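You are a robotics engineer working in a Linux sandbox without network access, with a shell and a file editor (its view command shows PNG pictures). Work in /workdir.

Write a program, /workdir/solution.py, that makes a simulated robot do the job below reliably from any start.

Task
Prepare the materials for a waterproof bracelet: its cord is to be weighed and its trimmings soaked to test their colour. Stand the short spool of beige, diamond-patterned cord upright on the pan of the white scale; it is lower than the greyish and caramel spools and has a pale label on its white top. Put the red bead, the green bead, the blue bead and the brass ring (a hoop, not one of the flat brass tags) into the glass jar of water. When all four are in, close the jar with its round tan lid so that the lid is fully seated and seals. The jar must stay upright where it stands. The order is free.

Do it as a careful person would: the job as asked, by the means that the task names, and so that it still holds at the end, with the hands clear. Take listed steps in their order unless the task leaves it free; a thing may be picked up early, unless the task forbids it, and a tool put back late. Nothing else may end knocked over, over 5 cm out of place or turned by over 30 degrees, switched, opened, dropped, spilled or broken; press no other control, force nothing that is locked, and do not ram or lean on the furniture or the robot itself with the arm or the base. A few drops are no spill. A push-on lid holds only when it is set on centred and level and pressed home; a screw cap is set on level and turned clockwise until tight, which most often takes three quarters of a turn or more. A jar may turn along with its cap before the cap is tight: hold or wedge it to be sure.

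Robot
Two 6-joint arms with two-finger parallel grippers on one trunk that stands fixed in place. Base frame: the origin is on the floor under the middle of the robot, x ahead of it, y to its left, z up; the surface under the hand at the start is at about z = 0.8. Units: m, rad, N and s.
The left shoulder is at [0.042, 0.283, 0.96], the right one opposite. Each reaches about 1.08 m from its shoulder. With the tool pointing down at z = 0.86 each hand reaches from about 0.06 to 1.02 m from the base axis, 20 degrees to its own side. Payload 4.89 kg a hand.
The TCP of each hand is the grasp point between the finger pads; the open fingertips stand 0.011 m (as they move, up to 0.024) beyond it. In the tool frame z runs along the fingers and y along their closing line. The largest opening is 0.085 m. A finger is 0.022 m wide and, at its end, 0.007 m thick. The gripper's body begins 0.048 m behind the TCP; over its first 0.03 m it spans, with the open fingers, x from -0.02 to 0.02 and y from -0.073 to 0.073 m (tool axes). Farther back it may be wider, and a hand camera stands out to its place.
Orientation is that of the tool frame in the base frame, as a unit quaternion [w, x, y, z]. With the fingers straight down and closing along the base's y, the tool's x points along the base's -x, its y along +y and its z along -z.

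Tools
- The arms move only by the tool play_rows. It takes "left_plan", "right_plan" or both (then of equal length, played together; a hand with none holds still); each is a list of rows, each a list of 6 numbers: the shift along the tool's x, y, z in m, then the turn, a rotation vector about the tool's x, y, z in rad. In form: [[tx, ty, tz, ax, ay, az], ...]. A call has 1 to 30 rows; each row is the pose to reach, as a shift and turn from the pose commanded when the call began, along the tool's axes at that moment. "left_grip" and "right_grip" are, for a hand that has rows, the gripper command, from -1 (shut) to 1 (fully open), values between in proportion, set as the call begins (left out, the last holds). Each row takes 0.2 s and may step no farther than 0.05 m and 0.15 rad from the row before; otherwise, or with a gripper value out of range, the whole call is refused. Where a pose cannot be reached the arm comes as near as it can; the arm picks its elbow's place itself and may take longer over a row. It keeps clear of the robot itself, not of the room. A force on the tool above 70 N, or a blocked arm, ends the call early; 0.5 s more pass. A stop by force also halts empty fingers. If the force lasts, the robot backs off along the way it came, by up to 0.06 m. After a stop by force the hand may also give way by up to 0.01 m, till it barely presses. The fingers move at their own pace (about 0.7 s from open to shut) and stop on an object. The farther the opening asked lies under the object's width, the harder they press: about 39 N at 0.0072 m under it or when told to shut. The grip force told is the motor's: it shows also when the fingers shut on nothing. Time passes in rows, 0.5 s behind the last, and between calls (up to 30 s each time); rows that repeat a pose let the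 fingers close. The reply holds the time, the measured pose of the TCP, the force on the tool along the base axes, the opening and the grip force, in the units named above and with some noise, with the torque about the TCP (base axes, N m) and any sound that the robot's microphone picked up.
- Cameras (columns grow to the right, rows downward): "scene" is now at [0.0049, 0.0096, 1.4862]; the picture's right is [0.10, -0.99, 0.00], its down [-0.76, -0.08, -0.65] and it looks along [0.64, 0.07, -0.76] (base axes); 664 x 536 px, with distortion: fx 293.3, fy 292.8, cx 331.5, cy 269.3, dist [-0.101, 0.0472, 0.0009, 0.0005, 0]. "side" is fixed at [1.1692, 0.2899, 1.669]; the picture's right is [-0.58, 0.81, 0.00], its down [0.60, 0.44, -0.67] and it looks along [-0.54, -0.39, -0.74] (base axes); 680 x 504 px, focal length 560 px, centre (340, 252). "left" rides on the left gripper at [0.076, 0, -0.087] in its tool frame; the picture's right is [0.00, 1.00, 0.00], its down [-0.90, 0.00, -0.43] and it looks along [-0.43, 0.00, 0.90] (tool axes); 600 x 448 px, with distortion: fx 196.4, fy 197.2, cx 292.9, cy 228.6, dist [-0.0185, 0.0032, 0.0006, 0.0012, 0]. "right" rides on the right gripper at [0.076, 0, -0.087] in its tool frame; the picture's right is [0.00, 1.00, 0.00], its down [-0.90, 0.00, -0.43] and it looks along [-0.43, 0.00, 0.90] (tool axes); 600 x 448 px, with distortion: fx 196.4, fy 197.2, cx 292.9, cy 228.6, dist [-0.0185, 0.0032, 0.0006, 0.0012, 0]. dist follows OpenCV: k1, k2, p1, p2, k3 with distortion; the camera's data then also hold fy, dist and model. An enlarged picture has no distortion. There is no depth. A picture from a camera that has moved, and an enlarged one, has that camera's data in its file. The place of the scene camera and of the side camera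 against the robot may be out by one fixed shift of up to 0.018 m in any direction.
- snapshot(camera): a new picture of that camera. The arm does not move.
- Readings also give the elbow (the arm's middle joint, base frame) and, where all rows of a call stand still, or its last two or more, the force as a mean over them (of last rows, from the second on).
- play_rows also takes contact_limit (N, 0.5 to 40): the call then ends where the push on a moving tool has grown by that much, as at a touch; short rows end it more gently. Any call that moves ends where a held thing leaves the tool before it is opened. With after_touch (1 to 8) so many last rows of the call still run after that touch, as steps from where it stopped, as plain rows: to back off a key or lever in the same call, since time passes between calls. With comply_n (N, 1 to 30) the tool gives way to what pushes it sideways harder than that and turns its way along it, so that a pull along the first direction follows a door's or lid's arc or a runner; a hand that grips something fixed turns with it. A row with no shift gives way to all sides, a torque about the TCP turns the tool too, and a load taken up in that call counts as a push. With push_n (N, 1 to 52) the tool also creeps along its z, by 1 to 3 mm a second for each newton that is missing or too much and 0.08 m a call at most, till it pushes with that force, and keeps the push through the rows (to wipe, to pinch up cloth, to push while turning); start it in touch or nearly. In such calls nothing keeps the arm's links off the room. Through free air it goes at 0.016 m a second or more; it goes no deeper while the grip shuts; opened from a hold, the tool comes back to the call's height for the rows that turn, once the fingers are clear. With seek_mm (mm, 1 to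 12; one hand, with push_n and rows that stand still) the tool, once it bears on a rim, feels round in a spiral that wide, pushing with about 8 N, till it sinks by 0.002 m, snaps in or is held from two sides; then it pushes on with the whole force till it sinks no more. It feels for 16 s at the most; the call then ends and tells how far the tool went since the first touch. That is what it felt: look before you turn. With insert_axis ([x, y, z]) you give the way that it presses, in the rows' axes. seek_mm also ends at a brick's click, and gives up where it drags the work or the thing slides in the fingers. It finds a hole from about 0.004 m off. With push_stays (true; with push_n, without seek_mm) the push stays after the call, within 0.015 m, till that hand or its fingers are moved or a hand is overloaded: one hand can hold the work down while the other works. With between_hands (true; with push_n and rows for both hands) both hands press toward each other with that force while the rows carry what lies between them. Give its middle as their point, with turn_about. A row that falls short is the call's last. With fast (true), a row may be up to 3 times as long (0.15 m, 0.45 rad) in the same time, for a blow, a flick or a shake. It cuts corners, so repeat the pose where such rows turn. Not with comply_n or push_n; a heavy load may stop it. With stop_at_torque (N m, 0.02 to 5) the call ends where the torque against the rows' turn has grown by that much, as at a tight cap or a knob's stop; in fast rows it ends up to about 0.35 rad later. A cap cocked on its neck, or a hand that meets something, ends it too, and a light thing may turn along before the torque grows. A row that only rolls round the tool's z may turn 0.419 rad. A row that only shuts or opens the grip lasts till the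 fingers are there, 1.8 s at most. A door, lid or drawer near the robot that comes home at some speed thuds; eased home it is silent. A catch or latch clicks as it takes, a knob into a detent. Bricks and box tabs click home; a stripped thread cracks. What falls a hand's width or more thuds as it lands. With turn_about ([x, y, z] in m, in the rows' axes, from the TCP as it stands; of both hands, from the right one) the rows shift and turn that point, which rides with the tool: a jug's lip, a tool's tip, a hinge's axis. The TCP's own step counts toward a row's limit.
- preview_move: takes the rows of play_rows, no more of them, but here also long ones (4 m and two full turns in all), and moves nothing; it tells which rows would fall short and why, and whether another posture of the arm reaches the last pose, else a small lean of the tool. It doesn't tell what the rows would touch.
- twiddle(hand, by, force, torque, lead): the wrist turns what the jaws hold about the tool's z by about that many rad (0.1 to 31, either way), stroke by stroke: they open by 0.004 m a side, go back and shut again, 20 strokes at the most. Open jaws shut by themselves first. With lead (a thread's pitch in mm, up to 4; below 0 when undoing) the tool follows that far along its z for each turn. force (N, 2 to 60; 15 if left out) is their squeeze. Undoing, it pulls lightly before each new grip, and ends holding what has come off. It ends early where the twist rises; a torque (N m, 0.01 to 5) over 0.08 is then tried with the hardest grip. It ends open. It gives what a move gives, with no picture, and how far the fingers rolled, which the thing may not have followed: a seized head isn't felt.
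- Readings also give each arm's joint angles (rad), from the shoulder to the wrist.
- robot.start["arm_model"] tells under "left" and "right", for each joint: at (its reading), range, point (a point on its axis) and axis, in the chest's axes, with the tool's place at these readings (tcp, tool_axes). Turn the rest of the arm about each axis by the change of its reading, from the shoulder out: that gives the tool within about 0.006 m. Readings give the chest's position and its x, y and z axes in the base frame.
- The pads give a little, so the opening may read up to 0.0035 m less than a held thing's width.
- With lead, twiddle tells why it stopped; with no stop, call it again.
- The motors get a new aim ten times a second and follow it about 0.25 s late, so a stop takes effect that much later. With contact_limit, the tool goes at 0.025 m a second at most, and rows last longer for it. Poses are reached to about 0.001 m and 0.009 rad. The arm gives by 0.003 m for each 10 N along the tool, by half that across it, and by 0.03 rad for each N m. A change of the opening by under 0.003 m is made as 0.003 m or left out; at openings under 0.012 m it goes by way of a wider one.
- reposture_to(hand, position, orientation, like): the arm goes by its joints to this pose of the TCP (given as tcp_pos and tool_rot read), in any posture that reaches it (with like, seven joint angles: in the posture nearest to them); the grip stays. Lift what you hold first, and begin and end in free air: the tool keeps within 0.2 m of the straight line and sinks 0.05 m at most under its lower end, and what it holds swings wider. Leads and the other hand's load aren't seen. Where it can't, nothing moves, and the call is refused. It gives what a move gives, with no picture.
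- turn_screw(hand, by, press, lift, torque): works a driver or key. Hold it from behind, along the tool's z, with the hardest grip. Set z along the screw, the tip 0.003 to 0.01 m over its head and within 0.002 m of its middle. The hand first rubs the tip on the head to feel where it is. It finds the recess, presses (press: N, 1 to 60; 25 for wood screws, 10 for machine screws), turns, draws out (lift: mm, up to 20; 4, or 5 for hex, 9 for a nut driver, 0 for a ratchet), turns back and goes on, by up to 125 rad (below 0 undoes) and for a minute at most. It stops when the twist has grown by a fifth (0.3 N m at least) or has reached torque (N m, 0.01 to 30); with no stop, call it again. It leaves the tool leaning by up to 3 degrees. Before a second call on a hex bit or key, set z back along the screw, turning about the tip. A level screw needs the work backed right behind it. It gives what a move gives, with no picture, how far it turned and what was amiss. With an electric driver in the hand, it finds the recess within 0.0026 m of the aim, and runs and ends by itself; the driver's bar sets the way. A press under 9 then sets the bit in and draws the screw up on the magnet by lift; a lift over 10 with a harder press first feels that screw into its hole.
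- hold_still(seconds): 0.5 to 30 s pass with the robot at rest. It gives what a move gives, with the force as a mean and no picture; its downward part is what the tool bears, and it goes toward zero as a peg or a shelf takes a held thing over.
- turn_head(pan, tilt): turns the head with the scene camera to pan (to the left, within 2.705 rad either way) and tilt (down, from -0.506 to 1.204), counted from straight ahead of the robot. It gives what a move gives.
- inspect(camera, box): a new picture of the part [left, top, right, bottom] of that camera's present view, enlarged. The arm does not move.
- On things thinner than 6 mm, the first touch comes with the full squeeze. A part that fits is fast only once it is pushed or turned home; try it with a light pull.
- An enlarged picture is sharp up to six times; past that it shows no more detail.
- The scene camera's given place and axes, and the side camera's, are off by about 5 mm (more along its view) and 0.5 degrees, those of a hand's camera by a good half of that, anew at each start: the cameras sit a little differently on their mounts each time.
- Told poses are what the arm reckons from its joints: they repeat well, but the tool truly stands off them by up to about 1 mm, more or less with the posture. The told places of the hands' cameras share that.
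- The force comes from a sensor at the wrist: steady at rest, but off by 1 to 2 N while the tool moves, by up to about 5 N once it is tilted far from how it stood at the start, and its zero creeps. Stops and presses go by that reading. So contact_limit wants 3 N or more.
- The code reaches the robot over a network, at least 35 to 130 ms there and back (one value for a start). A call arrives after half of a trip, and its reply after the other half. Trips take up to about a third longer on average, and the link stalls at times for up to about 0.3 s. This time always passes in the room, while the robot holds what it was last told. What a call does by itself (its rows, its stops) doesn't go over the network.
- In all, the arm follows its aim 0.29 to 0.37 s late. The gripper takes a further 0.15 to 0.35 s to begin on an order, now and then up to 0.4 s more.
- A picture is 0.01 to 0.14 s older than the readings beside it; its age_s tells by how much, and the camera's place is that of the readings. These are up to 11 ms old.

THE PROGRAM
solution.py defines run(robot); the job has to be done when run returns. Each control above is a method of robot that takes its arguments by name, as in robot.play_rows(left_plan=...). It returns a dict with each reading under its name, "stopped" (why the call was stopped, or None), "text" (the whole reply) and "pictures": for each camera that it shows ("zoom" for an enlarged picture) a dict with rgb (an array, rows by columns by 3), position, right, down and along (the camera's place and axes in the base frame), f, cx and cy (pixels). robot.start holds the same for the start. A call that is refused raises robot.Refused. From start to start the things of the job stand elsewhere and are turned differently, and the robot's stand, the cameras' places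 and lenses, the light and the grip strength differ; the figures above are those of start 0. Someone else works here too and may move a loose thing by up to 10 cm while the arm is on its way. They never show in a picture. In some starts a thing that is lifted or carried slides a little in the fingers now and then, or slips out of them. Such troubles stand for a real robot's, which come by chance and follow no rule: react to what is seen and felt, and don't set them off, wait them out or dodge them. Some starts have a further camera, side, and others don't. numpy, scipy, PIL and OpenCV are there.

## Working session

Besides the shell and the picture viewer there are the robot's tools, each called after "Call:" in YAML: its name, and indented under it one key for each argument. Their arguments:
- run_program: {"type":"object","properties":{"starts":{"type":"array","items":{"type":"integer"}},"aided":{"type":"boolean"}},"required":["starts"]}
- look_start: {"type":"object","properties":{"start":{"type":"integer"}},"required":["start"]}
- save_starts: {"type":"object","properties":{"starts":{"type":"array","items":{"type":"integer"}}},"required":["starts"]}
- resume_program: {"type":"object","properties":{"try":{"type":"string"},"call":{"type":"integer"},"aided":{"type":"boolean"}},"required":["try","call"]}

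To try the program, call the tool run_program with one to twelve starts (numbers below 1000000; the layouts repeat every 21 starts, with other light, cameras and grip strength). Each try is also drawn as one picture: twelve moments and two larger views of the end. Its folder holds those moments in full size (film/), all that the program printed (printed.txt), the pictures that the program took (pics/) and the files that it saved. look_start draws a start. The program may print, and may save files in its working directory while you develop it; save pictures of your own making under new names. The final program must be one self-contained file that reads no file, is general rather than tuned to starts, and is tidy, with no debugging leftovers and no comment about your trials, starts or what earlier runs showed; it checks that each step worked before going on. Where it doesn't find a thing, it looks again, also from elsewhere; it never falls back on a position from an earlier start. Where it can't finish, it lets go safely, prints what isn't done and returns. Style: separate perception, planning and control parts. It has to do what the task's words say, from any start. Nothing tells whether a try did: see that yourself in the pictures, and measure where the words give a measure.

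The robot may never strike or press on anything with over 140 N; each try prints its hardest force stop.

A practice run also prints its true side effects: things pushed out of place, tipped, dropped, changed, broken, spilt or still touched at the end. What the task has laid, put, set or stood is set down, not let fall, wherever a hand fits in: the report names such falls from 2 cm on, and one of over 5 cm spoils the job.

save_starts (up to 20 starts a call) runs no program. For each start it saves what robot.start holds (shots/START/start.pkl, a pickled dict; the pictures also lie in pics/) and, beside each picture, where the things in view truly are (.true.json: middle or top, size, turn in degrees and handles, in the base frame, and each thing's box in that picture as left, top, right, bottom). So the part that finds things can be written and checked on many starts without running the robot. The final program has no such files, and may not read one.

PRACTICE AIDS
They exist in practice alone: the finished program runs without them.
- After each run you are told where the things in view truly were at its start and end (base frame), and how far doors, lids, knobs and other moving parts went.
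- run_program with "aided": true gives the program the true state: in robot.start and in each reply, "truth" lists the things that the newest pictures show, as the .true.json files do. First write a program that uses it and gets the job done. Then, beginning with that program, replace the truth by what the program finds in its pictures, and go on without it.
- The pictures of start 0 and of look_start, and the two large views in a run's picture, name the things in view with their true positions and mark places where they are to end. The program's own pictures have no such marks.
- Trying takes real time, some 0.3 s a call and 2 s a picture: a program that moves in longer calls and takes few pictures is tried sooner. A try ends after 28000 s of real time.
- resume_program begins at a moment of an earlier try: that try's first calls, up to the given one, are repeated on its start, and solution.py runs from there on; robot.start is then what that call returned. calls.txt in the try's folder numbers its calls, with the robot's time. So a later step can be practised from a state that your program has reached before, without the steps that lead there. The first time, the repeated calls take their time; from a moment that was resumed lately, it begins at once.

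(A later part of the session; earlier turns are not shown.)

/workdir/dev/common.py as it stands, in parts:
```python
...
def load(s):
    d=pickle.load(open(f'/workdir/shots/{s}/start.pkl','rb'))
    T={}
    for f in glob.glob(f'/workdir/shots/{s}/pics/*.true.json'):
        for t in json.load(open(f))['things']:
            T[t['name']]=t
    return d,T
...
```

```bash
cd /workdir; cat dev/src/30_planning.py dev/src/40_control.py
```

```text
# ------------------------------------------------------------------------------------------------
# Planning
#
# Obstacles are upright cylinders [x, y, radius, top].
# ------------------------------------------------------------------------------------------------

TRAVEL_HEIGHT = TABLE + 0.19


def hand_spheres(opening):
    """Spheres [x, y, z, radius] in the tool frame that cover the gripper and its camera."""
    half, tip = opening / 2, finger_reach(opening)
    spheres = [(0.0, 0.0, z, 0.040) for z in np.linspace(-0.115, -0.21, 5)]
    spheres += [(0.082, 0.0, -0.099, 0.022), (0.055, 0.0, -0.113, 0.012),
                (-0.040, 0.0, -0.094, 0.021), (-0.040, 0.0, -0.110, 0.021)]
    for side in (1, -1):
        spheres += [(x, side * (half + 0.006), z, 0.008)
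                    for z in np.linspace(tip - 0.006, tip - 0.04, 4) for x in (-0.005, 0.005)]
        spheres += [(0.0, side * y, z, 0.016)
                    for y, z in np.linspace((half + 0.019, tip - 0.053), (0.056, -0.075), 4)]
        spheres.append((0.0, side * 0.02, -0.072, 0.025))
    return np.array(spheres)


class Arm:
    """Closed-form kinematics of one arm in its elbow-up posture."""

    def __init__(self, hand, start):
        model = start["arm_model"][hand]
        chest = np.array(start["chest position"])
        points, axes = np.array(model["point"]) + chest, np.array(model["axis"])
        to_tcp = np.array(model["tcp"]) + chest - points[5]
        self.side, self.base = SIDE[hand], points[0]
        self.upper = np.linalg.norm(np.cross(points[3] - points[1], axes[1]))
        self.fore = np.linalg.norm(np.cross(points[4] - points[3], axes[1]))
        self.offset = abs((points[5] - points[0]) @ axes[1])
        self.link, self.tool = abs(to_tcp @ axes[5]), abs(to_tcp @ axes[6])
        self.roll_limit = np.abs(model["range"][6]).min() - 0.12

    def posture(self, poses):
        """The places of the arm's joints, its last joint angle and the reach it has to spare."""
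        axes = tool_axes(poses)
        across, fingers = axes[..., 0], axes[..., 2]
        wrist = poses[..., :3] - self.tool * fingers
        radius = np.maximum(distance(wrist, self.base), self.offset)
        swing = bearing(wrist - self.base) + self.side * np.arcsin(self.offset / radius)
        outward = np.stack([np.cos(swing), np.sin(swing), np.zeros_like(swing)], -1)
        pitch = np.arctan2((fingers * outward).sum(-1), -fingers[..., 2])[..., None]
        link = outward * np.cos(pitch) + UP * np.sin(pitch)
        fore_end = wrist - self.link * link
        out, up = ((fore_end - self.base) * outward).sum(-1), fore_end[..., 2] - self.base[2]
        span = np.hypot(out, up)
        rise = np.arctan2(up, out) + np.arccos(np.clip(
            (span ** 2 + self.upper ** 2 - self.fore ** 2) / (2 * span * self.upper), -1, 1))
        elbow = self.base + self.upper * (outward * np.cos(rise)[..., None] + UP * np.sin(rise)[..., None])
        twist = -np.arctan2((np.cross(across, link) * fingers).sum(-1), -(link * across).sum(-1))
        return dict(axes=axes, wrist=wrist, fore_end=fore_end, elbow=elbow, swing=swing, twist=twist,
                    outside=self.side * np.cross(UP, outward), out=out, spare=self.upper + self.fore - span)

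    def reaches(self, poses, spare=0.006):
        posture = self.posture(np.asarray(poses, float))
        return (posture["spare"] > spare) & (posture["out"] > 0.12) & (abs(posture["twist"]) < self.roll_limit)

    def unwound(self, pose):
        """The same pose with its roll counted as the wrist has to turn for it."""
        pose = np.array(pose, float)
        posture = self.posture(pose)
        pose[3] += 2 * np.pi * np.round((posture["swing"] + posture["twist"] - pose[3]) / (2 * np.pi))
        return pose

    def clearance(self, poses, opening, obstacles):
        """The least distance between the hand or the forearm and the obstacles, for each pose."""
        poses = np.asarray(poses, float)
        posture, hand = self.posture(poses), hand_spheres(opening)
        centres = [poses[..., None, :3] + hand[:, :3] @ np.swapaxes(posture["axes"], -1, -2)]
        radii = [hand[:, 3]]
        wrist, fore_end, outside = posture["wrist"], posture["fore_end"], posture["outside"]
        for a, b, radius in ((wrist, fore_end, 0.050), (fore_end, fore_end + 0.14 * outside, 0.058),
                             (fore_end + 0.127 * outside, posture["elbow"], 0.058)):
            share = np.linspace(0, 1, 5)[:, None]
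            centres.append(a[..., None, :] * (1 - share) + b[..., None, :] * share)
            radii.append(np.full(5, radius))
        centres, radii = np.concatenate(centres, -2), np.concatenate(radii)
        gaps = np.ones(centres.shape[:-1])
        for x, y, radius, top in obstacles:
            beside = np.maximum(distance(centres, (x, y)) - radius, 0)
            gaps = np.minimum(gaps, np.hypot(beside, np.maximum(centres[..., 2] - top, 0)) - radii)
        return gaps.min(-1)

    def within_reach(self, pose):
        """The pose, drawn in toward the shoulder as far as the arm needs."""
        inward = np.r_[heading(bearing(self.base - pose[:3])), 0.0]
        for pull in np.arange(0.0, 0.4, 0.01):
            if self.posture(shifted(pose, pull * inward))["spare"] > 0.012:
                break
        return shifted(pose, pull * inward)


CAMERA_MOUNT = np.array([0.076, 0.0, -0.087])
ROLLS = np.radians(np.arange(-180, 180, 10))


def viewpoints(arm, target, tilt, aside, height=TRAVEL_HEIGHT):
    """Reachable poses from which the hand camera sees a target, `aside` rad off the tool's axis."""
    ray = np.array([-np.sin(aside), 0.0, np.cos(aside)])
    camera_height = place_of(CAMERA_MOUNT, np.r_[0.0, 0.0, height, 0.0, -tilt, 0.0])[2]
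    sighted = CAMERA_MOUNT + ray * (camera_height - target[2]) / np.cos(tilt - aside)
    poses = np.array([arm.unwound(pose_with(sighted, target, roll, tilt)) for roll in ROLLS])
    return poses[arm.reaches(poses)]


def plan_look(arm, now, target, height=TRAVEL_HEIGHT):
    """The pose that looks down on a target as steeply as the arm can, with little turning."""
    for tilt, aside in ((0.0, 0.0), (0.35, 0.3), (0.7, 0.35), (0.7, 0.0)):
        poses = viewpoints(arm, target, tilt, aside, height)
        if len(poses):
            return poses[np.argmin(abs(poses[:, 3] - now[3]))]
    return None


def plan_calibration(arm, target):
    """Poses that show the hand camera one target from several sides and distances."""
    chosen = []
    for share, aside, rise in ((0.0, 0.3, 0.0), (0.33, 0.0, 0.07), (0.67, 0.3, 0.07), (1.0, 0.0, 0.0)):
        poses = viewpoints(arm, target, 0.0, aside, TRAVEL_HEIGHT + rise)
        if len(poses):
            middle = arm.posture(poses)["swing"].mean()
            chosen.append(poses[np.argmin(abs(poses[:, 3] - middle - (share - 0.5) * 1.5 * np.pi))])
    return chosen


# ------------------------------------------------------------------------------------------------
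# Control
# ------------------------------------------------------------------------------------------------

ROW_TURN, ROWS_PER_CALL = 0.13, 21


def ramp(rows):
    """Shares of the way for a move worth so many full rows, with a gentle start and end."""
    for count in itertools.count(1):
        order = np.arange(1, count + 1)
        steps = np.minimum(1.0, np.minimum(order, order[::-1]) / 3)
        if steps.sum() >= rows:
            return np.cumsum(steps) / steps.sum()


def rows_from(start, poses):
    """The poses as shifts and turns in the tool frame of the start pose."""
    axes = tool_axes(start)
    turn = Rotation.from_matrix(axes.T @ tool_axes(poses)).as_rotvec()
    return np.hstack([(poses[:, :3] - start[:3]) @ axes, turn]).round(6).tolist()


class Body:
    """Moves the arms and keeps the newest readings."""

    def __init__(self, robot):
        self.robot, self.reading = robot, robot.start
        self.arms = {hand: Arm(hand, robot.start) for hand in HANDS}
        self.aim = {hand: self.pose(hand) for hand in HANDS}

    def call(self, control, **arguments):
        self.reading = getattr(self.robot, control)(**arguments)
        return self.reading

    def pose(self, hand):
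        axes = Rotation.from_quat(np.roll(self.reading[hand + "_tool_rot"], -1)).as_matrix()
        return self.arms[hand].unwound(pose_from_axes(self.reading[hand + "_tcp_pos"], axes))

    def force(self, hand):
        return np.array(self.reading[hand + "_force"])

    def opening(self, hand):
        return self.reading[hand + "_grip_width"]

    def follow(self, starts, ways, step, **options):
        """Plays straight legs through the poses of each hand's way; returns why it stopped, or None."""
        hands = list(ways)
        corners = np.array([[starts[hand]] + list(ways[hand]) for hand in hands]).swapaxes(0, 1)
        path = [corners[0]]
        for a, b in zip(corners, corners[1:]):
            change = b - a
            turn = abs(change[:, 3]) + np.linalg.norm(change[:, 4:], axis=1)
            rows = max(np.linalg.norm(change[:, :3], axis=1).max() / step, turn.max() / ROW_TURN)
            path += [a + share * change for share in ramp(rows)]
        path = np.array(path)
        for first in range(0, len(path) - 1, ROWS_PER_CALL):
            part = path[first:first + ROWS_PER_CALL + 1]
            plans = {hand + "_plan": rows_from(part[0, i], part[1:, i]) for i, hand in enumerate(hands)}
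            if self.call("play_rows", **plans, **options)["stopped"]:
                self.aim.update({hand: self.pose(hand) for hand in hands})
                return self.reading["stopped"]
        self.aim.update(zip(hands, path[-1]))
        return None

    def move(self, hand, *poses, step=0.04, **options):
        return self.move_together({hand: poses}, step, **options)

    def move_together(self, ways, step=0.04, **options):
        """Moves from the measured poses through the given ones."""
        ways = {hand: [self.arms[hand].unwound(pose) for pose in way] for hand, way in ways.items()}
        return self.follow({hand: self.pose(hand) for hand in ways}, ways, step, **options)

    def shift(self, shifts, step=0.015, **options):
        """Shifts the hands' aims, so that a push they exert is kept."""
        ways = {hand: [shifted(self.aim[hand], shift)] for hand, shift in shifts.items()}
        return self.follow(self.aim, ways, step, **options)

    def settle(self, hand, pose):
        """Moves to a pose near by and takes out what is left of the error."""
        for _ in range(2):
            error = self.pose(hand) - self.arms[hand].unwound(pose)
            if np.linalg.norm(error[:3]) > 0.0004 or np.linalg.norm(error[3:]) > 0.006:
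                self.move(hand, pose, step=0.015)

    def grip(self, hand, opening):
        """Drives the fingers to an opening; returns the one they come to."""
        command = float(np.clip(2 * opening / MAX_OPENING - 1, -1, 1))
        self.call("play_rows", **{hand + "_plan": [[0.0] * 6] * 5, hand + "_grip": command})
        return self.opening(hand)

    def rest(self):
        self.call("hold_still", seconds=0.5)
```

```bash
cd /workdir; cat dev/explib.py dev/exp1.py dev/exp2.py dev/collect.py dev/data.py; cat dev/search.py | head -120
```

```text
import time as _time
def log(*a):
    with open('log.txt','a') as f: print(*a,file=f)
def note(o): return ' | '.join(l for l in o['text'].split('\n') if not any(l.startswith(x) for x in('left_','right_','time','chest','head','left joints','right joints')))
KNOWN={}
def truth(b,cam='scene'):
    o=b.robot.snapshot(camera=cam)
    for t in o['truth']: KNOWN[t['name']]=t
    return o
def T(n):
    t=KNOWN[n]; return np.array(t.get('centre',t.get('top')))
PARK={h:np.array([0.48,SIDE[h]*0.58,1.17,0,0,0]) for h in HANDS}
SP='beige diamond cord spool'
def true_obstacles():
    off=T('scale pan')[:2]-[0.878,-0.325]
    cy=[(.778,.168,.046,.918),(.797,.316,.05,.912),(.995,.218,.05,.912),(1.067,.048,.05,.914),(1.117,.158,.05,.914),(1.055,.329,.05,.888),(.95,.38,.05,.89)]
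    cy+=[(.845+x,-.325+y,.058,.846) for x in(-.075,0,.075) for y in(-.043,.043)]
    cy=[(x+off[0],y+off[1],r,t) for x,y,r,t in cy]
    j=T('glass storage jar'); cy.append((j[0],j[1],.05,.914))
    return cy

def log(*a):
    with open('log.txt','a') as f: print(*a,file=f)
def note(o): return ' | '.join(l for l in o['text'].split('\n') if not any(l.startswith(x) for x in('left_','right_','time','chest','head','left joints','right joints')))
KNOWN={}
def truth(b,cam='scene'):
    o=b.robot.snapshot(camera=cam)
    for t in o['truth']: KNOWN[t['name']]=t
    return o
def T(n):
    t=KNOWN[n]; return np.array(t.get('centre',t.get('top')))
PARK={h:np.array([0.35,SIDE[h]*0.55,1.15,0,0,0]) for h in HANDS}
def run(robot):
    b=Body(robot)
    b.move_together({h:[PARK[h]] for h in HANDS}); truth(b)
    jar=T('glass storage jar')
    for name,depth in (('red bead',0.045),('green bead',0.03),('blue bead',0.005),('brass lead ring',0.035)):
        p=T(name)
        h=min(HANDS,key=lambda h:max(distance(p,b.arms[h].base),distance(jar,b.arms[h].base)))
        other=HANDS[1-HANDS.index(h)]; b.move(other,PARK[other])
        b.grip(h,0.055)
        size=0.02 if 'bead' in name else 0.032
        for z in (1.0,0.88):
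            b.move(h,np.r_[p[:2],z,0,0,0]); truth(b,h); p=T(name); log(name,h,p,b.pose(h).round(4))
        g=pose_with([0,0,finger_reach(size)],[p[0],p[1],TABLE+0.0012],0.0)
        b.move(h,at_height(g,0.85)); b.settle(h,at_height(g,0.85))
        log(b.move(h,g,contact_limit=4),b.pose(h).round(4),b.force(h))
        w=b.grip(h,size-0.009); log('grip',w,b.force(h),b.reading[h+'_gripper_force'],note(b.reading))
        log(b.move(h,at_height(g,0.99)),b.opening(h)); truth(b,h); log('held',T(name),KNOWN[name].get('tilt'),b.pose(h).round(4))
        r=pose_with([0,0,finger_reach(size)],[jar[0],jar[1],JAR_RIM-depth],0.0)
        log(b.move(h,at_height(r,0.99)),b.opening(h))
        log(b.move(h,r,contact_limit=4),b.pose(h).round(4),b.force(h))
        w=b.grip(h,size+0.006); log('open',w,b.force(h),note(b.reading))
        b.move(h,at_height(r,0.99)); log(note(b.reading))
        b.move(h,shifted(at_height(r,1.02),[0.07,0,0])); o=truth(b,h); log('after',T(name),T('glass storage jar'),b.reading['time'])
        b.robot.inspect(camera=h,box=[200,80,400,230])
def pinch_pose(place,roll,tilt,finger,depth,bank=0,w=0.052):
    corner=np.array([-PAD_HALF_WIDTH,finger*(w+PAD_THICKNESS)/2,finger_reach(w)])
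    p=pose_with(corner,at_height(place,TABLE+SPOOL_HEIGHT-depth),roll,tilt)
    if bank:
        R=turns(np.r_[-heading(roll),0]*(-bank*finger))@tool_axes(p)
        p=pose_from_axes(at_height(place,TABLE+SPOOL_HEIGHT-depth)-R@corner,R)
    return p
def run(robot):
    t0=_time.time()
    b=Body(robot)
    b.move_together({h:[PARK[h]] for h in HANDS}); truth(b)
    jar=T('glass storage jar')
    name='brass lead ring'; p=T(name); size=0.029
    h=min(HANDS,key=lambda h:max(distance(p,b.arms[h].base),distance(jar,b.arms[h].base)))
    b.grip(h,0.042)
    for z in (1.0,0.88):
        b.move(h,np.r_[p[:2],z,0,0,0]); truth(b,h); p=T(name)
    g=pose_with([0,0,finger_reach(0.042)],[p[0],p[1],TABLE],0.0)
    b.move(h,at_height(g,0.835)); b.settle(h,at_height(g,0.835))
    log(b.move(h,shifted(g,-0.005*UP),contact_limit=3,step=0.003),b.pose(h).round(4),b.force(h),'expected',g[2].round(4),note(b.reading))
    b.move(h,shifted(b.pose(h),0.0014*UP)); log(b.pose(h).round(4),b.force(h))
    w=b.grip(h,size-0.009); log('grip',w,b.force(h),b.reading[h+'_gripper_force'],b.pose(h).round(4))
    log(b.move(h,at_height(g,0.97)),b.opening(h)); truth(b,h); log('held',T(name),KNOWN[name].get('tilt'),b.pose(h).round(4))
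    r=pose_with([0,0,finger_reach(size)],[jar[0],jar[1],JAR_RIM-0.035],0.0)
    log(b.move(h,at_height(r,0.97)),b.opening(h))
    log(b.move(h,r,contact_limit=4),b.pose(h).round(4),b.force(h))
    w=b.grip(h,size+0.006); log('open',w,b.force(h),note(b.reading))
    b.move(h,at_height(r,0.99)); log(note(b.reading)); b.move(h,PARK[h]); truth(b); log(T(name),T('glass storage jar'),b.reading['time'],_time.time()-t0)
    rng=np.random.default_rng(int(jar[0]*1e4))
    for depth,bank in ((0.004,0),(0.006,0),(0.004,0.1),(0.003,0.1),(0.005,0.1),(0.005,0),(0.004,0.05),(0.003,0.15)):
        sp=T(SP); obs=true_obstacles(); opts=[]
        for hh in HANDS:
            A=b.arms[hh]
            C=[(f,az,th) for f in(1,-1) for az in np.radians(np.arange(-100,101,4)) for th in np.radians([40,45])]
            P=np.array([pinch_pose(sp,az+np.pi,th,f,depth,bank) for f,az,th in C])
            ok=A.reaches(P)&A.reaches(shifted(P,0.05*UP))&(A.clearance(P,0.052,obs)>0.006)
            opts.append([(hh,C[i],P[i]) for i in np.nonzero(ok)[0]])
        opts=max(opts,key=len); 
        h,(f,az,th),P=opts[rng.integers(len(opts))]
        A=b.arms[h]
        b.move(h,A.within_reach(at_height(b.pose(h),max(1.0,b.pose(h)[2]))),A.within_reach(at_height(P,1.0)),shifted(P,0.04*UP)); b.grip(h,0.052)
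        truth(b,h); sp=T(SP); P=pinch_pose(sp,az+np.pi,th,f,depth,bank)
        b.settle(h,shifted(P,0.012*UP)); f0=b.force(h)
        st=b.move(h,shifted(P,(depth-0.012)*UP),contact_limit=3,step=0.003); sink=depth+P[2]-b.pose(h)[2]; fs=b.force(h)-f0
        b.settle(h,P)
        w=b.grip(h,0.03); fg=b.force(h)-f0
        st=b.shift({h:0.015*UP},step=0.005); b.rest(); fl=b.force(h)-f0; w1=b.opening(h)
        truth(b,h); z1=T(SP)[2]; t1=KNOWN[SP]['tilt']
        R=tool_axes(b.aim[h]); rows=[np.r_[R.T@np.array(d),0,0,0].tolist() for d in [(0,0,.02),(0,0,0)]*2+[(0,.01,0),(0,-.01,0)]*2+[(.005,0,0),(-.015,0,0)]*2+[(0,0,0)]]
        st2=b.call('play_rows',**{h+'_plan':rows})['stopped']; b.call('hold_still',seconds=4)
        truth(b,h); z2=T(SP)[2]; t2=KNOWN[SP]['tilt']
        log(f"{h} n={len(opts)} f={f} az={np.degrees(az):.0f} rel={(np.degrees(az)-KNOWN[SP]['yaw'])%360:.0f} th={np.degrees(th):.0f} d={depth} bank={bank} sink={sink*1e3:.1f} fs={fs.round(1)} w={w} fg={fg.round(1)} fl={fl.round(1)} w1={w1} z={z1},{z2} tilt={t1},{t2} w2={b.opening(h)} {st} {st2}")
        b.move(h,shifted(P,-0.002*UP),contact_limit=3,step=0.003); b.grip(h,0.052); b.move(h,shifted(P,0.05*UP)); truth(b,h)
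    log(b.reading['time'],_time.time()-t0)
META=[]
def run(robot):
    b=Body(robot); S=robot.start
    cams={k:Camera(v) for k,v in S['pictures'].items()}
    start={h:b.pose(h) for h in HANDS}
    def cam_now(c):
        if c=='scene': return cams[c]
        p=b.pose(c); return cams[c].moved(tool_axes(p)@tool_axes(start[c]).T,p[:3]-start[c][:3],start[c][:3])
    def shot(label,c,centre=None,half=None):
        if centre is None: o=robot.snapshot(camera=c)
        else: o=robot.inspect(camera=c,box=cam_now(c).box_around(np.array(centre),half))
        for t in o['truth']: KNOWN[t['name']]=t
        META.append(dict(label=label,cam=c,centre=centre,half=half,pose=None if c=='scene' else b.pose(c),opening=None if c=='scene' else b.opening(c),truth=copy.deepcopy(KNOWN)))
        import pickle; pickle.dump(META,open('meta.pkl','wb'))
    def go(h,p):
        A=b.arms[h]
        st=b.move(h,p)
        if st or np.linalg.norm(b.pose(h)[:3]-p[:3])>0.005: log('bad move',h,p.round(3),b.pose(h).round(3),note(b.reading))
    for t in S['truth']: KNOWN[t['name']]=t
    KNOWN.setdefault('lid',dict(centre=(T('scale pan')+[-0.278,0.095,-0.031]).tolist()))
    b.move_together({h:[PARK[h]] for h in HANDS}); shot('scene','scene')
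    for x in(0.5,0.92):
        for y in(-0.27,0.27): shot('tile','scene',[x,y,0.83],np.array([0.24,0.31,0]))
    best=lambda p:min(HANDS,key=lambda h:distance(p,b.arms[h].base))
    for h in ('right','left'):
        A=b.arms[h]
        for p in plan_calibration(A,at_height(T('lid'),0.825)):
            go(h,p); shot('calib',h,at_height(T('lid'),0.825),0.07)
        for n in('red bead','green bead','blue bead','brass lead ring'):
            if best(T(n))!=h: continue
            p=np.r_[T(n)[:2],TRAVEL_HEIGHT,b.pose(h)[3],0,0]
            if not A.reaches(p): p[3]=0
            go(h,p); shot(n,h,T(n),0.13)
        j=at_height(T('glass storage jar'),JAR_RIM)
        if best(j)==h: go(h,plan_look(A,b.pose(h),j)); shot('jar',h,j,0.085)
        s=at_height(T(SP),0.887)
        if best(s)==h:
            go(h,plan_look(A,b.pose(h),s,TRAVEL_HEIGHT+0.1)); shot('spools',h)
            P=viewpoints(A,s,0.7,0.35); go(h,P[np.argmin(abs(P[:,3]-b.pose(h)[3]))]); shot('spool',h,s,0.07); shot('spools2',h)
        s=T('scale pan')-[0.04,0,0]
        if best(s)==h: go(h,plan_look(A,b.pose(h),s)); shot('scale',h,s,0.15)
        go(h,PARK[h])
    log(b.reading['time'])
import sys,glob,pickle,time,os
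sys.path.insert(0,'/workdir/dev')
from common import loadpic,load
exec(''.join(open(f).read() for f in sorted(glob.glob('/workdir/dev/src/[0-4]*.py'))))
RUNS=[f'/workdir/runs/015_start{s}' for s in range(11)]+[f'/workdir/runs/016_start{s}' for s in range(11,21)]
SP='beige diamond cord spool'; JAR='glass storage jar'; RING='brass lead ring'
def shots(d):
    M=pickle.load(open(d+'/meta.pkl','rb')); F=[f for f in sorted(glob.glob(d+'/pics/*.png')) if '/000_' not in f]
    for m,f in zip(M,F): m['file']=f
    return M
def tp(m,n):
    t=m['truth'][n]; return np.array(t.get('centre',t.get('top')))
def view(ms):
    P=[loadpic(m['file']) for m in ms]; return View(P,[Camera(p) for p in P])
def errs(L,t,k=3): return [tuple(int(v) for v in np.round((p[:2]-t[:2])*1000)) for p in L[:k]]
def cview(m,X):
    sh,tu=X[m['cam']][:2]; p=loadpic(m['file']); c=Camera(p); A=tool_axes(m['pose'])
    return View([p],[c.moved(turns(A@tu),A@sh,c.position)])
def mounts(M):
    X={}
    for h in HANDS:
        obs=[]
        for m in M:
            if m['label']=='calib' and m['cam']==h:
                v=view([m]); c=find_lids(v,tp(m,'lid'),0.1)[0]; o=c.edge
                obs.append((m['pose'],v.position,o[((o-c.middle)*(v.position-o))[:,:2].sum(1)<-0.0002]))
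        X[h]=fit_mount(obs)
    return X
import sys; sys.path.insert(0,'/workdir/dev')
from common import *; from kin import *; from hand import tip
def toolR(az,th):
    az=np.asarray(az,float); th=np.broadcast_to(th,az.shape)
    z=np.stack([np.sin(th)*np.cos(az),np.sin(th)*np.sin(az),-np.cos(th)],-1)
    x=np.stack([np.cos(th)*np.cos(az),np.cos(th)*np.sin(az),np.sin(th)],-1)
    return np.stack([x,np.cross(z,x),z],-1)
def hand_spheres(w):
    h=w/2;t=tip(w); S=[]
    for s in(1,-1):
        for z in np.linspace(t-0.006,t-0.04,4):
            for x in (-.005,.005): S.append((x,s*(h+.006),z,.008))
        for k in np.linspace(0,1,4):
            S.append((0,s*((h+.02)*(1-k)+.057*k),(t-.052)*(1-k)+(t-.098)*k,.0145))
        S.append((0,s*.02,-.072,.025))
    for z in(-.11,-.135,-.16,-.185,-.21): S.append((0,0,z,.04))
    S+=[(.082,0,-.099,.022),(.055,0,-.113,.012),(-.04,0,-.092,.021),(-.04,0,-.11,.021)]
    return np.array(S)
def spheres(A,p,R,flip,w):
    k=A.ik(p,R,flip); H=hand_spheres(w)
    C=[p[...,None,:]+np.einsum('...ij,kj->...ki',R,H[:,:3])]; r=[H[:,3]]
    def cap(a,b,rad,n):
        t=np.linspace(0,1,n)[:,None]; C.append(a[...,None,:]*(1-t)+b[...,None,:]*t); r.append(np.full(n,rad))
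    out=A.s*k['n']; zt=R[...,2]
    cap(k['c']-0.022*zt,k['c']+0.04*zt,.042,3)
    cap(k['w1']-0.02*k['w'],k['c'],.042,5)
    cap(k['w1'],k['w1']+0.148*out,.042,6)
    cap(k['w1']+0.127*out,k['elbow']-0.007*out,.042,12)
    return k,np.concatenate(C,-2),np.concatenate(r)
def clear(C,r,cyls,boxes):
    d=(C[...,2]-0.8-r)+0.01
    for x,y,R,top in cyls:
        d=np.minimum(d,np.hypot(np.maximum(np.hypot(C[...,0]-x,C[...,1]-y)-R,0),np.maximum(C[...,2]-top,0))-r)
    for x,y,hx,hy,top in boxes:
        d=np.minimum(d,np.sqrt(np.maximum(abs(C[...,0]-x)-hx,0)**2+np.maximum(abs(C[...,1]-y)-hy,0)**2+np.maximum(C[...,2]-top,0)**2)-r)
    return d.min(-1)
def world(s):
    d,T=load(s)
    pan=T['scale pan']; pan=np.array(pan.get('top',pan.get('centre')))[:2]; off=pan-[0.878,-0.325]
    cy=[(.778,.168,.046,.918),(.797,.316,.05,.912),(.995,.218,.05,.912),(1.067,.048,.05,.914),(1.117,.158,.05,.914),(1.055,.329,.05,.888),(.95,.38,.05,.89)]
    cy=[(x+off[0],y+off[1],r,t) for x,y,r,t in cy]
    j=T['glass storage jar']['centre']; cy.append((j[0],j[1],.05,.914))
    bx=[(.845,-.325,.115,.085,.845),(1.03,-.13,.06,.05,.825),(.86,-.58,.1,.08,.875),(1.08,-.35,.04,.18,.845)]
    bx=[(x+off[0],y+off[1],a,b,t) for x,y,a,b,t in bx]
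    return d,T,pan,cy,bx
def feas(A,xy,z0,az,th,flip,cy,bx):
    R=toolR(az,th); a,dep={55:(.006,.058),60:(.002,.056),65:(0,.054),70:(0,.05),80:(0.002,.04)}[round(np.degrees(th))]
    p=np.stack([xy[0]-a*np.cos(az),xy[1]-a*np.sin(az),np.full(az.shape,z0+0.087-dep)],-1)
    ok=np.ones(az.shape,bool); cl=np.full(az.shape,1.); sp=np.full(az.shape,1.)
    hor=np.stack([np.cos(az),np.sin(az),0*az],-1)
    for q in (p,p-0.03*R[...,2],p-0.06*R[...,2],p+[0,0,0.06]):
        k,C,r=spheres(A,q,R,flip,0.085)
        ok&=((k['q']>A.range[:,0]+0.03)&(k['q']<A.range[:,1]-0.03)).all(-1)&(abs(k['q'][...,4])>0.2)
        cl=np.minimum(cl,clear(C,r,cy,bx)); sp=np.minimum(sp,k['spare'])
    return ok&(sp>0.003),cl,sp
def runs(az,m,cl):
    out=[];i=0
    while i<len(az):
        if m[i]:
            j=i
            while j+1<len(az) and m[j+1]: j+=1
            out.append(f'{np.degrees(az[i]):.0f}..{np.degrees(az[j]):.0f}({1000*cl[i:j+1].max():.0f})'); i=j
        i+=1
    return ','.join(out)
if __name__=='__main__':
  az=np.radians(np.arange(-140,141,2.))
  for s in range(21):
    d,T,pan,cy,bx=world(s); sp=T['beige diamond cord spool']['centre']
    print(s,sp[:2],'jar',np.round(cy[-1][:2],3),'pan',pan)
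    for h in ('right','left'):
        A=Arm(h,d)
        for flip in(False,True):
            L=[]
            for th in(55,65):
                ok,cl,spare=feas(A,sp,0.8,az,np.radians(th),flip,cy,bx)
                m=ok&(cl>0.005)
                ok2,cl2,_=feas(A,pan,0.844,az,np.radians(th),flip,cy,bx)
                if m.any(): L.append(f'th{th}: {runs(az,m,cl)} place {runs(az,ok2&(cl2>0.005),cl2)}')
            if L: print('     ',h,'flip' if flip else 'norm','  '.join(L))
```

View /workdir/start0/pics/000_scene.png

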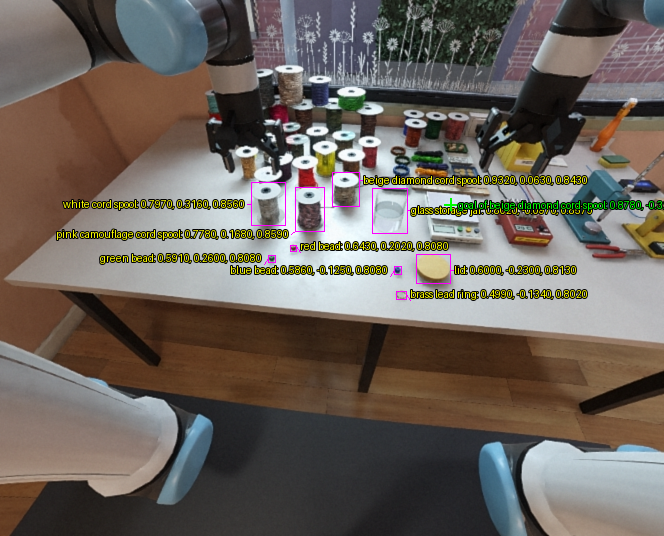

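View /workdir/start0/pics/000_side.png

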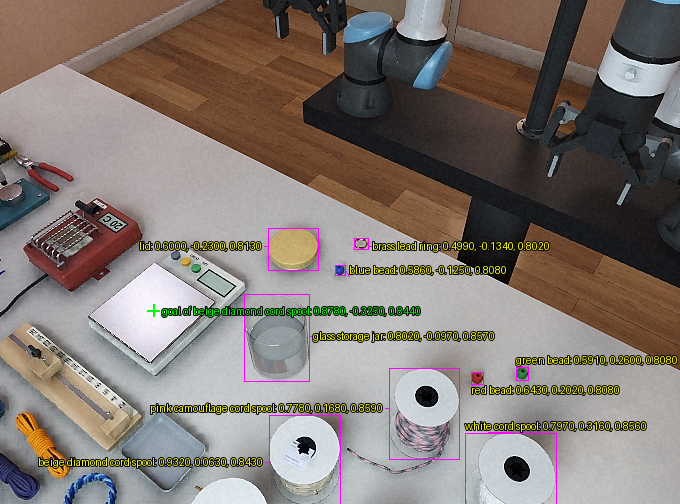

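```bash
cd /workdir; ls runs; ls runs/015_start0 runs/015_start0/pics; for d in runs/00[3-9]* runs/01[0-4]*; do echo $d $(ls $d | tr '\n' ' '); done; cat dev/lib0.py | head -80
```

```text
003_start9
004_start9
005_start9
006_start2
007_start10
008_start10
009_start10
010_start19
011_start3
012_start19
013_start19
014_start12
014_start19
014_start4
015_start0
015_start1
015_start10
015_start11
015_start2
015_start3
015_start4
015_start5
015_start6
015_start7
015_start8
015_start9
016_start11
016_start12
016_start13
016_start14
016_start15
016_start16
016_start17
016_start18
016_start19
016_start20
runs/015_start0:
calls.txt
film
film.png
log.txt
meta.pkl
pics
printed.txt
solution.py

runs/015_start0/pics:
000_left.json
000_left.png
000_right.json
000_right.png
000_scene.json
000_scene.png
000_side.json
000_side.png
002_scene.json
002_scene.png
003_zoom.json
003_zoom.png
004_zoom.json
004_zoom.png
005_zoom.json
005_zoom.png
006_zoom.json
006_zoom.png
009_zoom.json
009_zoom.png
011_zoom.json
011_zoom.png
014_zoom.json
014_zoom.png
016_zoom.json
016_zoom.png
019_zoom.json
019_zoom.png
021_zoom.json
021_zoom.png
023_zoom.json
023_zoom.png
026_zoom.json
026_zoom.png
032_zoom.json
032_zoom.png
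034_zoom.json
034_zoom.png
038_zoom.json
038_zoom.png
041_zoom.json
041_zoom.png
043_zoom.json
043_zoom.png
045_zoom.json
045_zoom.png
048_left.json
048_left.png
051_zoom.json
051_zoom.png
052_left.json
052_left.png
runs/003_start9 calls.txt film film.png pics printed.txt solution.py
runs/004_start9 calls.txt film film.png pics printed.txt solution.py
runs/005_start9 calls.txt film film.png pics printed.txt solution.py
runs/006_start2 calls.txt film film.png pics printed.txt solution.py
runs/007_start10 calls.txt film film.png pics printed.txt solution.py
runs/008_start10 calls.txt film film.png pics printed.txt solution.py
runs/009_start10 calls.txt film film.png pics printed.txt solution.py
runs/010_start19 calls.txt film film.png log.txt pics printed.txt solution.py
runs/011_start3 calls.txt film film.png log.txt pics printed.txt solution.py
runs/012_start19 calls.txt film film.png pics printed.txt solution.py
runs/013_start19 calls.txt film film.png log.txt pics printed.txt solution.py
runs/014_start12 calls.txt film film.png log.txt pics printed.txt solution.py
runs/014_start19 calls.txt film film.png log.txt pics printed.txt solution.py
runs/014_start4 calls.txt film film.png log.txt pics printed.txt solution.py
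import numpy as np, cv2, pickle, time
from scipy.spatial.transform import Rotation as Rot

def quat_R(q):
    return Rot.from_quat([q[1],q[2],q[3],q[0]]).as_matrix()
def R_quat(R):
    q=Rot.from_matrix(R).as_quat(); return [float(q[3]),float(q[0]),float(q[1]),float(q[2])]
DOWN=np.diag([-1.,1.,-1.])
def Rz(a): return Rot.from_rotvec([0,0,a]).as_matrix()
def Ry(a): return Rot.from_rotvec([0,a,0]).as_matrix()
def Rx(a): return Rot.from_rotvec([a,0,0]).as_matrix()

class Bot:
    def __init__(s,robot):
        s.r=robot; s.last=robot.start; s.cmd={}
        for h in('left','right'): s.sync(h)
        s.n=0
    def pose(s,h):
        return np.array(s.last[h+'_tcp_pos']), quat_R(s.last[h+'_tool_rot'])
    def sync(s,h): s.cmd[h]=s.pose(h)
    def rows(s,h,p,R,n=None,step=0.045,astep=0.13):
        p0,R0=s.cmd[h]
        d=R0.T@(np.array(p)-p0); rv=Rot.from_matrix(R0.T@R).as_rotvec()
        if n is None: n=max(1,int(np.ceil(max(np.linalg.norm(d)/step,np.linalg.norm(rv)/astep))))
        return [list(map(float,np.r_[d,rv]*(k+1)/n)) for k in range(n)]
    def move(s,h,p,R=None,grip=None,step=0.045,astep=0.13,hold=0,**kw):
        if R is None: R=s.cmd[h][1]
        while True:
            rows=s.rows(h,p,R,step=step,astep=astep)
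            part=rows[:30-hold]
            done=len(part)==len(rows)
            if done: part=part+[part[-1]]*hold
            a={h+'_plan':part}
            if grip is not None: a[h+'_grip']=grip
            s.last=s.r.play_rows(**a,**kw)
            p0,R0=s.cmd[h]
            s.cmd[h]=(p0+R0@np.array(part[-1][:3]),R0@Rot.from_rotvec(part[-1][3:]).as_matrix())
            if s.last['stopped']:
                print('STOP',s.last['stopped']); s.sync(h); break
            if done: break
        return s.last
    def truth(s,name):
        for src in (s.last,s.r.start):
            t=src.get('truth')
            if t is None: continue
            for th in (t if isinstance(t,list) else t.get('things',[])):
                if th['name']==name: return th
def project(pic,P):
    d=np.array(P)-pic['position']
    x=d@pic['right']/(d@pic['along']); y=d@pic['down']/(d@pic['along'])
    k=pic.get('dist')
    if k is not None:
        r2=x*x+y*y; g=1+k[0]*r2+k[1]*r2*r2+k[4]*r2**3
        x,y=x*g+2*k[2]*x*y+k[3]*(r2+2*x*x), y*g+k[2]*(r2+2*y*y)+2*k[3]*x*y
    return pic['cx']+pic['f']*x, pic['cy']+pic.get('fy',pic['f'])*y
def zoom(bot,cam,pic,P,half):
    u,v=project(pic,P); H,W=pic['rgb'].shape[:2]
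    r=half*pic['f']/np.linalg.norm(np.array(P)-pic['position'])
    box=[int(max(0,u-r)),int(max(0,v-r)),int(min(W,u+r)),int(min(H,v+r))]
    o=bot.r.inspect(camera=cam,box=box)
    return o
def brief(o,h):
    return ' '.join(f"{k}={o[h+'_'+k]}" for k in('tcp_pos','force','moment','grip_width','gripper_force'))+f" t={o['time']} stop={o['stopped']} "+' | '.join(l for l in o['text'].split('\n') if not any(l.startswith(x) for x in('left_','right_','time','chest','head','left joints','right joints')))
def show(b,names):
    o=b.r.snapshot(camera='side')
    for t in o['truth']:
        if any(n in t['name'] for n in names): print('   TRUTH',t['name'],t.get('centre'),'tilt',t.get('tilt'),t.get('foot_top_z'))
    return o['pictures']['side']
def G(w): return float(np.clip(2*w/0.085-1,-1,1))
def tip(w): return 0.011+np.sqrt(0.0575**2-(w/2-0.0055)**2)-0.044
def toolR(az,th):
    z=np.array([np.sin(th)*np.cos(az),np.sin(th)*np.sin(az),-np.cos(th)])
    x=np.array([np.cos(th)*np.cos(az),np.cos(th)*np.sin(az),np.sin(th)])
    return np.stack([x,np.cross(z,x),z],-1)
def move2(b,goal,step=0.045,hold=0,grip=None,**kw):
    n=max(len(b.rows(h,*goal[h],step=step)) for h in goal)
    a={}
    for h in goal:
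        r=b.rows(h,*goal[h],n=n); a[h+'_plan']=r+[r[-1]]*hold
        if grip is not None: a[h+'_grip']=grip
```

```bash
cd /workdir; cat dev/common.py; python3 - <<'E'
import sys; sys.path.insert(0,'dev')
from common import *
import numpy as np
for s in range(21):
    d,T=load(s)
    def g(n):
        t=T.get(n); 
        return '-' if t is None else str(np.round(t.get('centre',t.get('top'))[:2],3).tolist())
    print(s,'sp',g('beige diamond cord spool'),'jar',g('glass storage jar'),'lid',g('lid'),'pan',g('scale pan'),'r',g('red bead'),'g',g('green bead'),'b',g('blue bead'),'ring',g('brass lead ring'))
print(list(T))
E
```

```text
import pickle, json, glob, os, numpy as np, cv2
def load(s):
    d=pickle.load(open(f'/workdir/shots/{s}/start.pkl','rb'))
    T={}
    for f in glob.glob(f'/workdir/shots/{s}/pics/*.true.json'):
        for t in json.load(open(f))['things']:
            T[t['name']]=t
    return d,T
def loadpic(path):
    j=json.load(open(path.replace('.png','.json')))
    p={k:(np.array(v) if isinstance(v,list) else v) for k,v in j.items()}
    p['rgb']=cv2.imread(path)[...,::-1].copy()
    return p
def proj(pic,P):
    d=np.asarray(P)-pic['position']; z=d@pic['along']
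    x=d@pic['right']/z; y=d@pic['down']/z
    k=pic.get('dist')
    if k is not None:
        r2=x*x+y*y; g=1+k[0]*r2+k[1]*r2*r2+k[4]*r2**3
        x,y=x*g+2*k[2]*x*y+k[3]*(r2+2*x*x), y*g+k[2]*(r2+2*y*y)+2*k[3]*x*y
    return np.stack([pic['cx']+pic['f']*x, pic['cy']+pic.get('fy',pic['f'])*y],-1)
def rect(pic,o,ex,ey,xr,yr,res,grid=0.01,gamma=1):
    xs=np.arange(xr[0],xr[1],res); ys=np.arange(yr[0],yr[1],res)
    P=np.array(o)+xs[None,:,None]*np.array(ex)+ys[:,None,None]*np.array(ey)
    uv=proj(pic,P).astype(np.float32)
    im=cv2.remap(pic['rgb'],uv[...,0],uv[...,1],cv2.INTER_CUBIC)
    if gamma!=1: im=(255*(im/255.)**gamma).astype(np.uint8)
    if grid:
        ov=im.copy()
        for g in np.arange(np.ceil(xr[0]/grid),xr[1]/grid):
            x=int(round((g*grid-xr[0])/res)); cv2.line(ov,(x,0),(x,len(ys)),(0,255,0) if g%5 else (255,0,0),1)
            if g%2==0: cv2.putText(im,str(int(round(g*grid*1000))),(x+1,10),0,0.35,(255,255,0))
        for g in np.arange(np.ceil(yr[0]/grid),yr[1]/grid):
            y=int(round((g*grid-yr[0])/res)); cv2.line(ov,(0,y),(len(xs),y),(0,255,0) if g%5 else (255,0,0),1)
            if g%2==0: cv2.putText(im,str(int(round(g*grid*1000))),(0,y-1),0,0.35,(255,255,0))
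        im=cv2.addWeighted(im,0.75,ov,0.25,0)
    return im
0 sp [0.932, 0.063] jar [0.802, -0.097] lid [0.6, -0.23] pan [0.878, -0.325] r [0.643, 0.202] g [0.591, 0.26] b [0.586, -0.125] ring [0.499, -0.134]
1 sp [0.871, 0.109] jar [0.834, -0.045] lid [0.55, -0.23] pan [0.828, -0.325] r [0.451, 0.333] g [0.671, 0.417] b [0.648, -0.098] ring [0.518, -0.025]
2 sp [0.922, 0.085] jar [0.566, -0.106] lid [0.6, -0.23] pan [0.878, -0.325] r [0.518, 0.247] g [0.547, 0.069] b [0.543, 0.166] ring [0.676, 0.072]
3 sp [0.871, 0.059] jar [0.73, -0.135] lid [0.55, -0.28] pan [0.828, -0.375] r [0.636, 0.158] g [0.476, 0.319] b [0.391, 0.084] ring [0.405, -0.162]
4 sp [0.96, -0.009] jar [0.819, -0.161] lid [0.65, -0.28] pan [0.928, -0.375] r [0.519, 0.062] g [0.607, 0.38] b [0.588, 0.138] ring [0.612, -0.012]
5 sp [0.876, 0.111] jar [0.604, -0.032] lid [0.55, -0.18] pan [0.828, -0.275] r [0.555, 0.296] g [0.614, 0.295] b [0.403, -0.12] ring [0.396, 0.056]
6 sp [0.887, 0.14] jar [0.649, 0.101] lid [0.55, -0.13] pan [0.829, -0.225] r [0.405, 0.05] g [0.556, 0.467] b [0.487, 0.102] ring [0.484, 0.021]
7 sp [0.94, 0.165] jar [0.772, 0.05] lid [0.6, -0.13] pan [0.878, -0.225] r [0.501, 0.212] g [0.487, 0.463] b [0.533, 0.171] ring [0.596, -0.043]
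8 sp [0.869, 0.179] jar [0.584, -0.001] lid [0.55, -0.13] pan [0.829, -0.225] r [0.476, 0.471] g [0.554, 0.459] b [0.504, 0.229] ring [0.419, 0.225]
9 sp [0.871, 0.209] jar [0.672, 0.098] lid [0.55, -0.13] pan [0.829, -0.225] r [0.425, 0.321] g [0.482, 0.171] b [0.584, 0.193] ring [0.491, -0.222]
10 sp [0.822, 0.093] jar [0.527, 0.16] lid [0.5, -0.18] pan [0.779, -0.275] r [0.337, -0.001] g [0.371, 0.227] b [0.373, 0.155] ring [0.345, -0.156]
11 sp [0.871, 0.209] jar [0.609, 0.113] lid - pan [0.828, -0.225] r [0.433, 0.063] g [0.381, 0.368] b [0.587, -0.051] ring [0.637, -0.061]
12 sp [0.971, 0.259] jar [0.896, 0.137] lid [0.65, -0.08] pan [0.929, -0.175] r [0.785, 0.107] g [0.768, 0.488] b [0.611, 0.185] ring [0.511, 0.093]
13 sp [0.921, 0.109] jar [0.821, -0.051] lid [0.6, -0.23] pan [0.879, -0.325] r [0.493, 0.092] g [0.533, 0.181] b [0.688, 0.034] ring [0.479, -0.125]
14 sp [0.867, 0.055] jar [0.571, -0.091] lid [0.55, -0.23] pan [0.828, -0.325] r [0.38, 0.066] g [0.45, 0.21] b [0.512, 0.221] ring [0.676, -0.179]
15 sp [0.876, 0.049] jar [0.675, -0.042] lid [0.55, -0.23] pan [0.828, -0.325] r [0.428, 0.095] g [0.523, 0.148] b [0.497, -0.145] ring [0.406, -0.09]
16 sp [0.869, 0.127] jar [0.808, -0.103] lid [0.55, -0.18] pan [0.829, -0.275] r [0.542, 0.231] g [0.534, 0.373] b [0.612, 0.108] ring [0.414, 0.003]
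17 sp [0.975, 0.005] jar [0.781, -0.12] lid [0.65, -0.28] pan [0.928, -0.375] r [0.661, 0.119] g [0.679, 0.007] b [0.485, -0.082] ring [0.602, -0.1]
18 sp [0.88, 0.017] jar [0.492, -0.027] lid [0.55, -0.28] pan [0.828, -0.375] r [0.493, -0.153] g [0.613, -0.041] b [0.704, -0.01] ring [0.413, -0.306]
19 sp [0.921, 0.109] jar [0.65, -0.05] lid [0.6, -0.23] pan [0.878, -0.325] r [0.57, 0.13] g [0.59, 0.23] b [0.53, 0.03] ring [0.52, -0.11]
20 sp [0.942, 0.123] jar [0.751, -0.01] lid [0.6, -0.18] pan [0.878, -0.275] r [0.565, 0.248] g [0.454, 0.141] b [0.626, 0.189] ring [0.546, -0.086]
['beige diamond cord spool', 'scale pan', 'red bead', 'glass storage jar', 'green bead', 'blue bead', 'brass lead ring', 'lid', "scale's ON key", "scale's ZERO key", "scale's gram and metre key", 'cord scale', 'pink camouflage cord spool']
```

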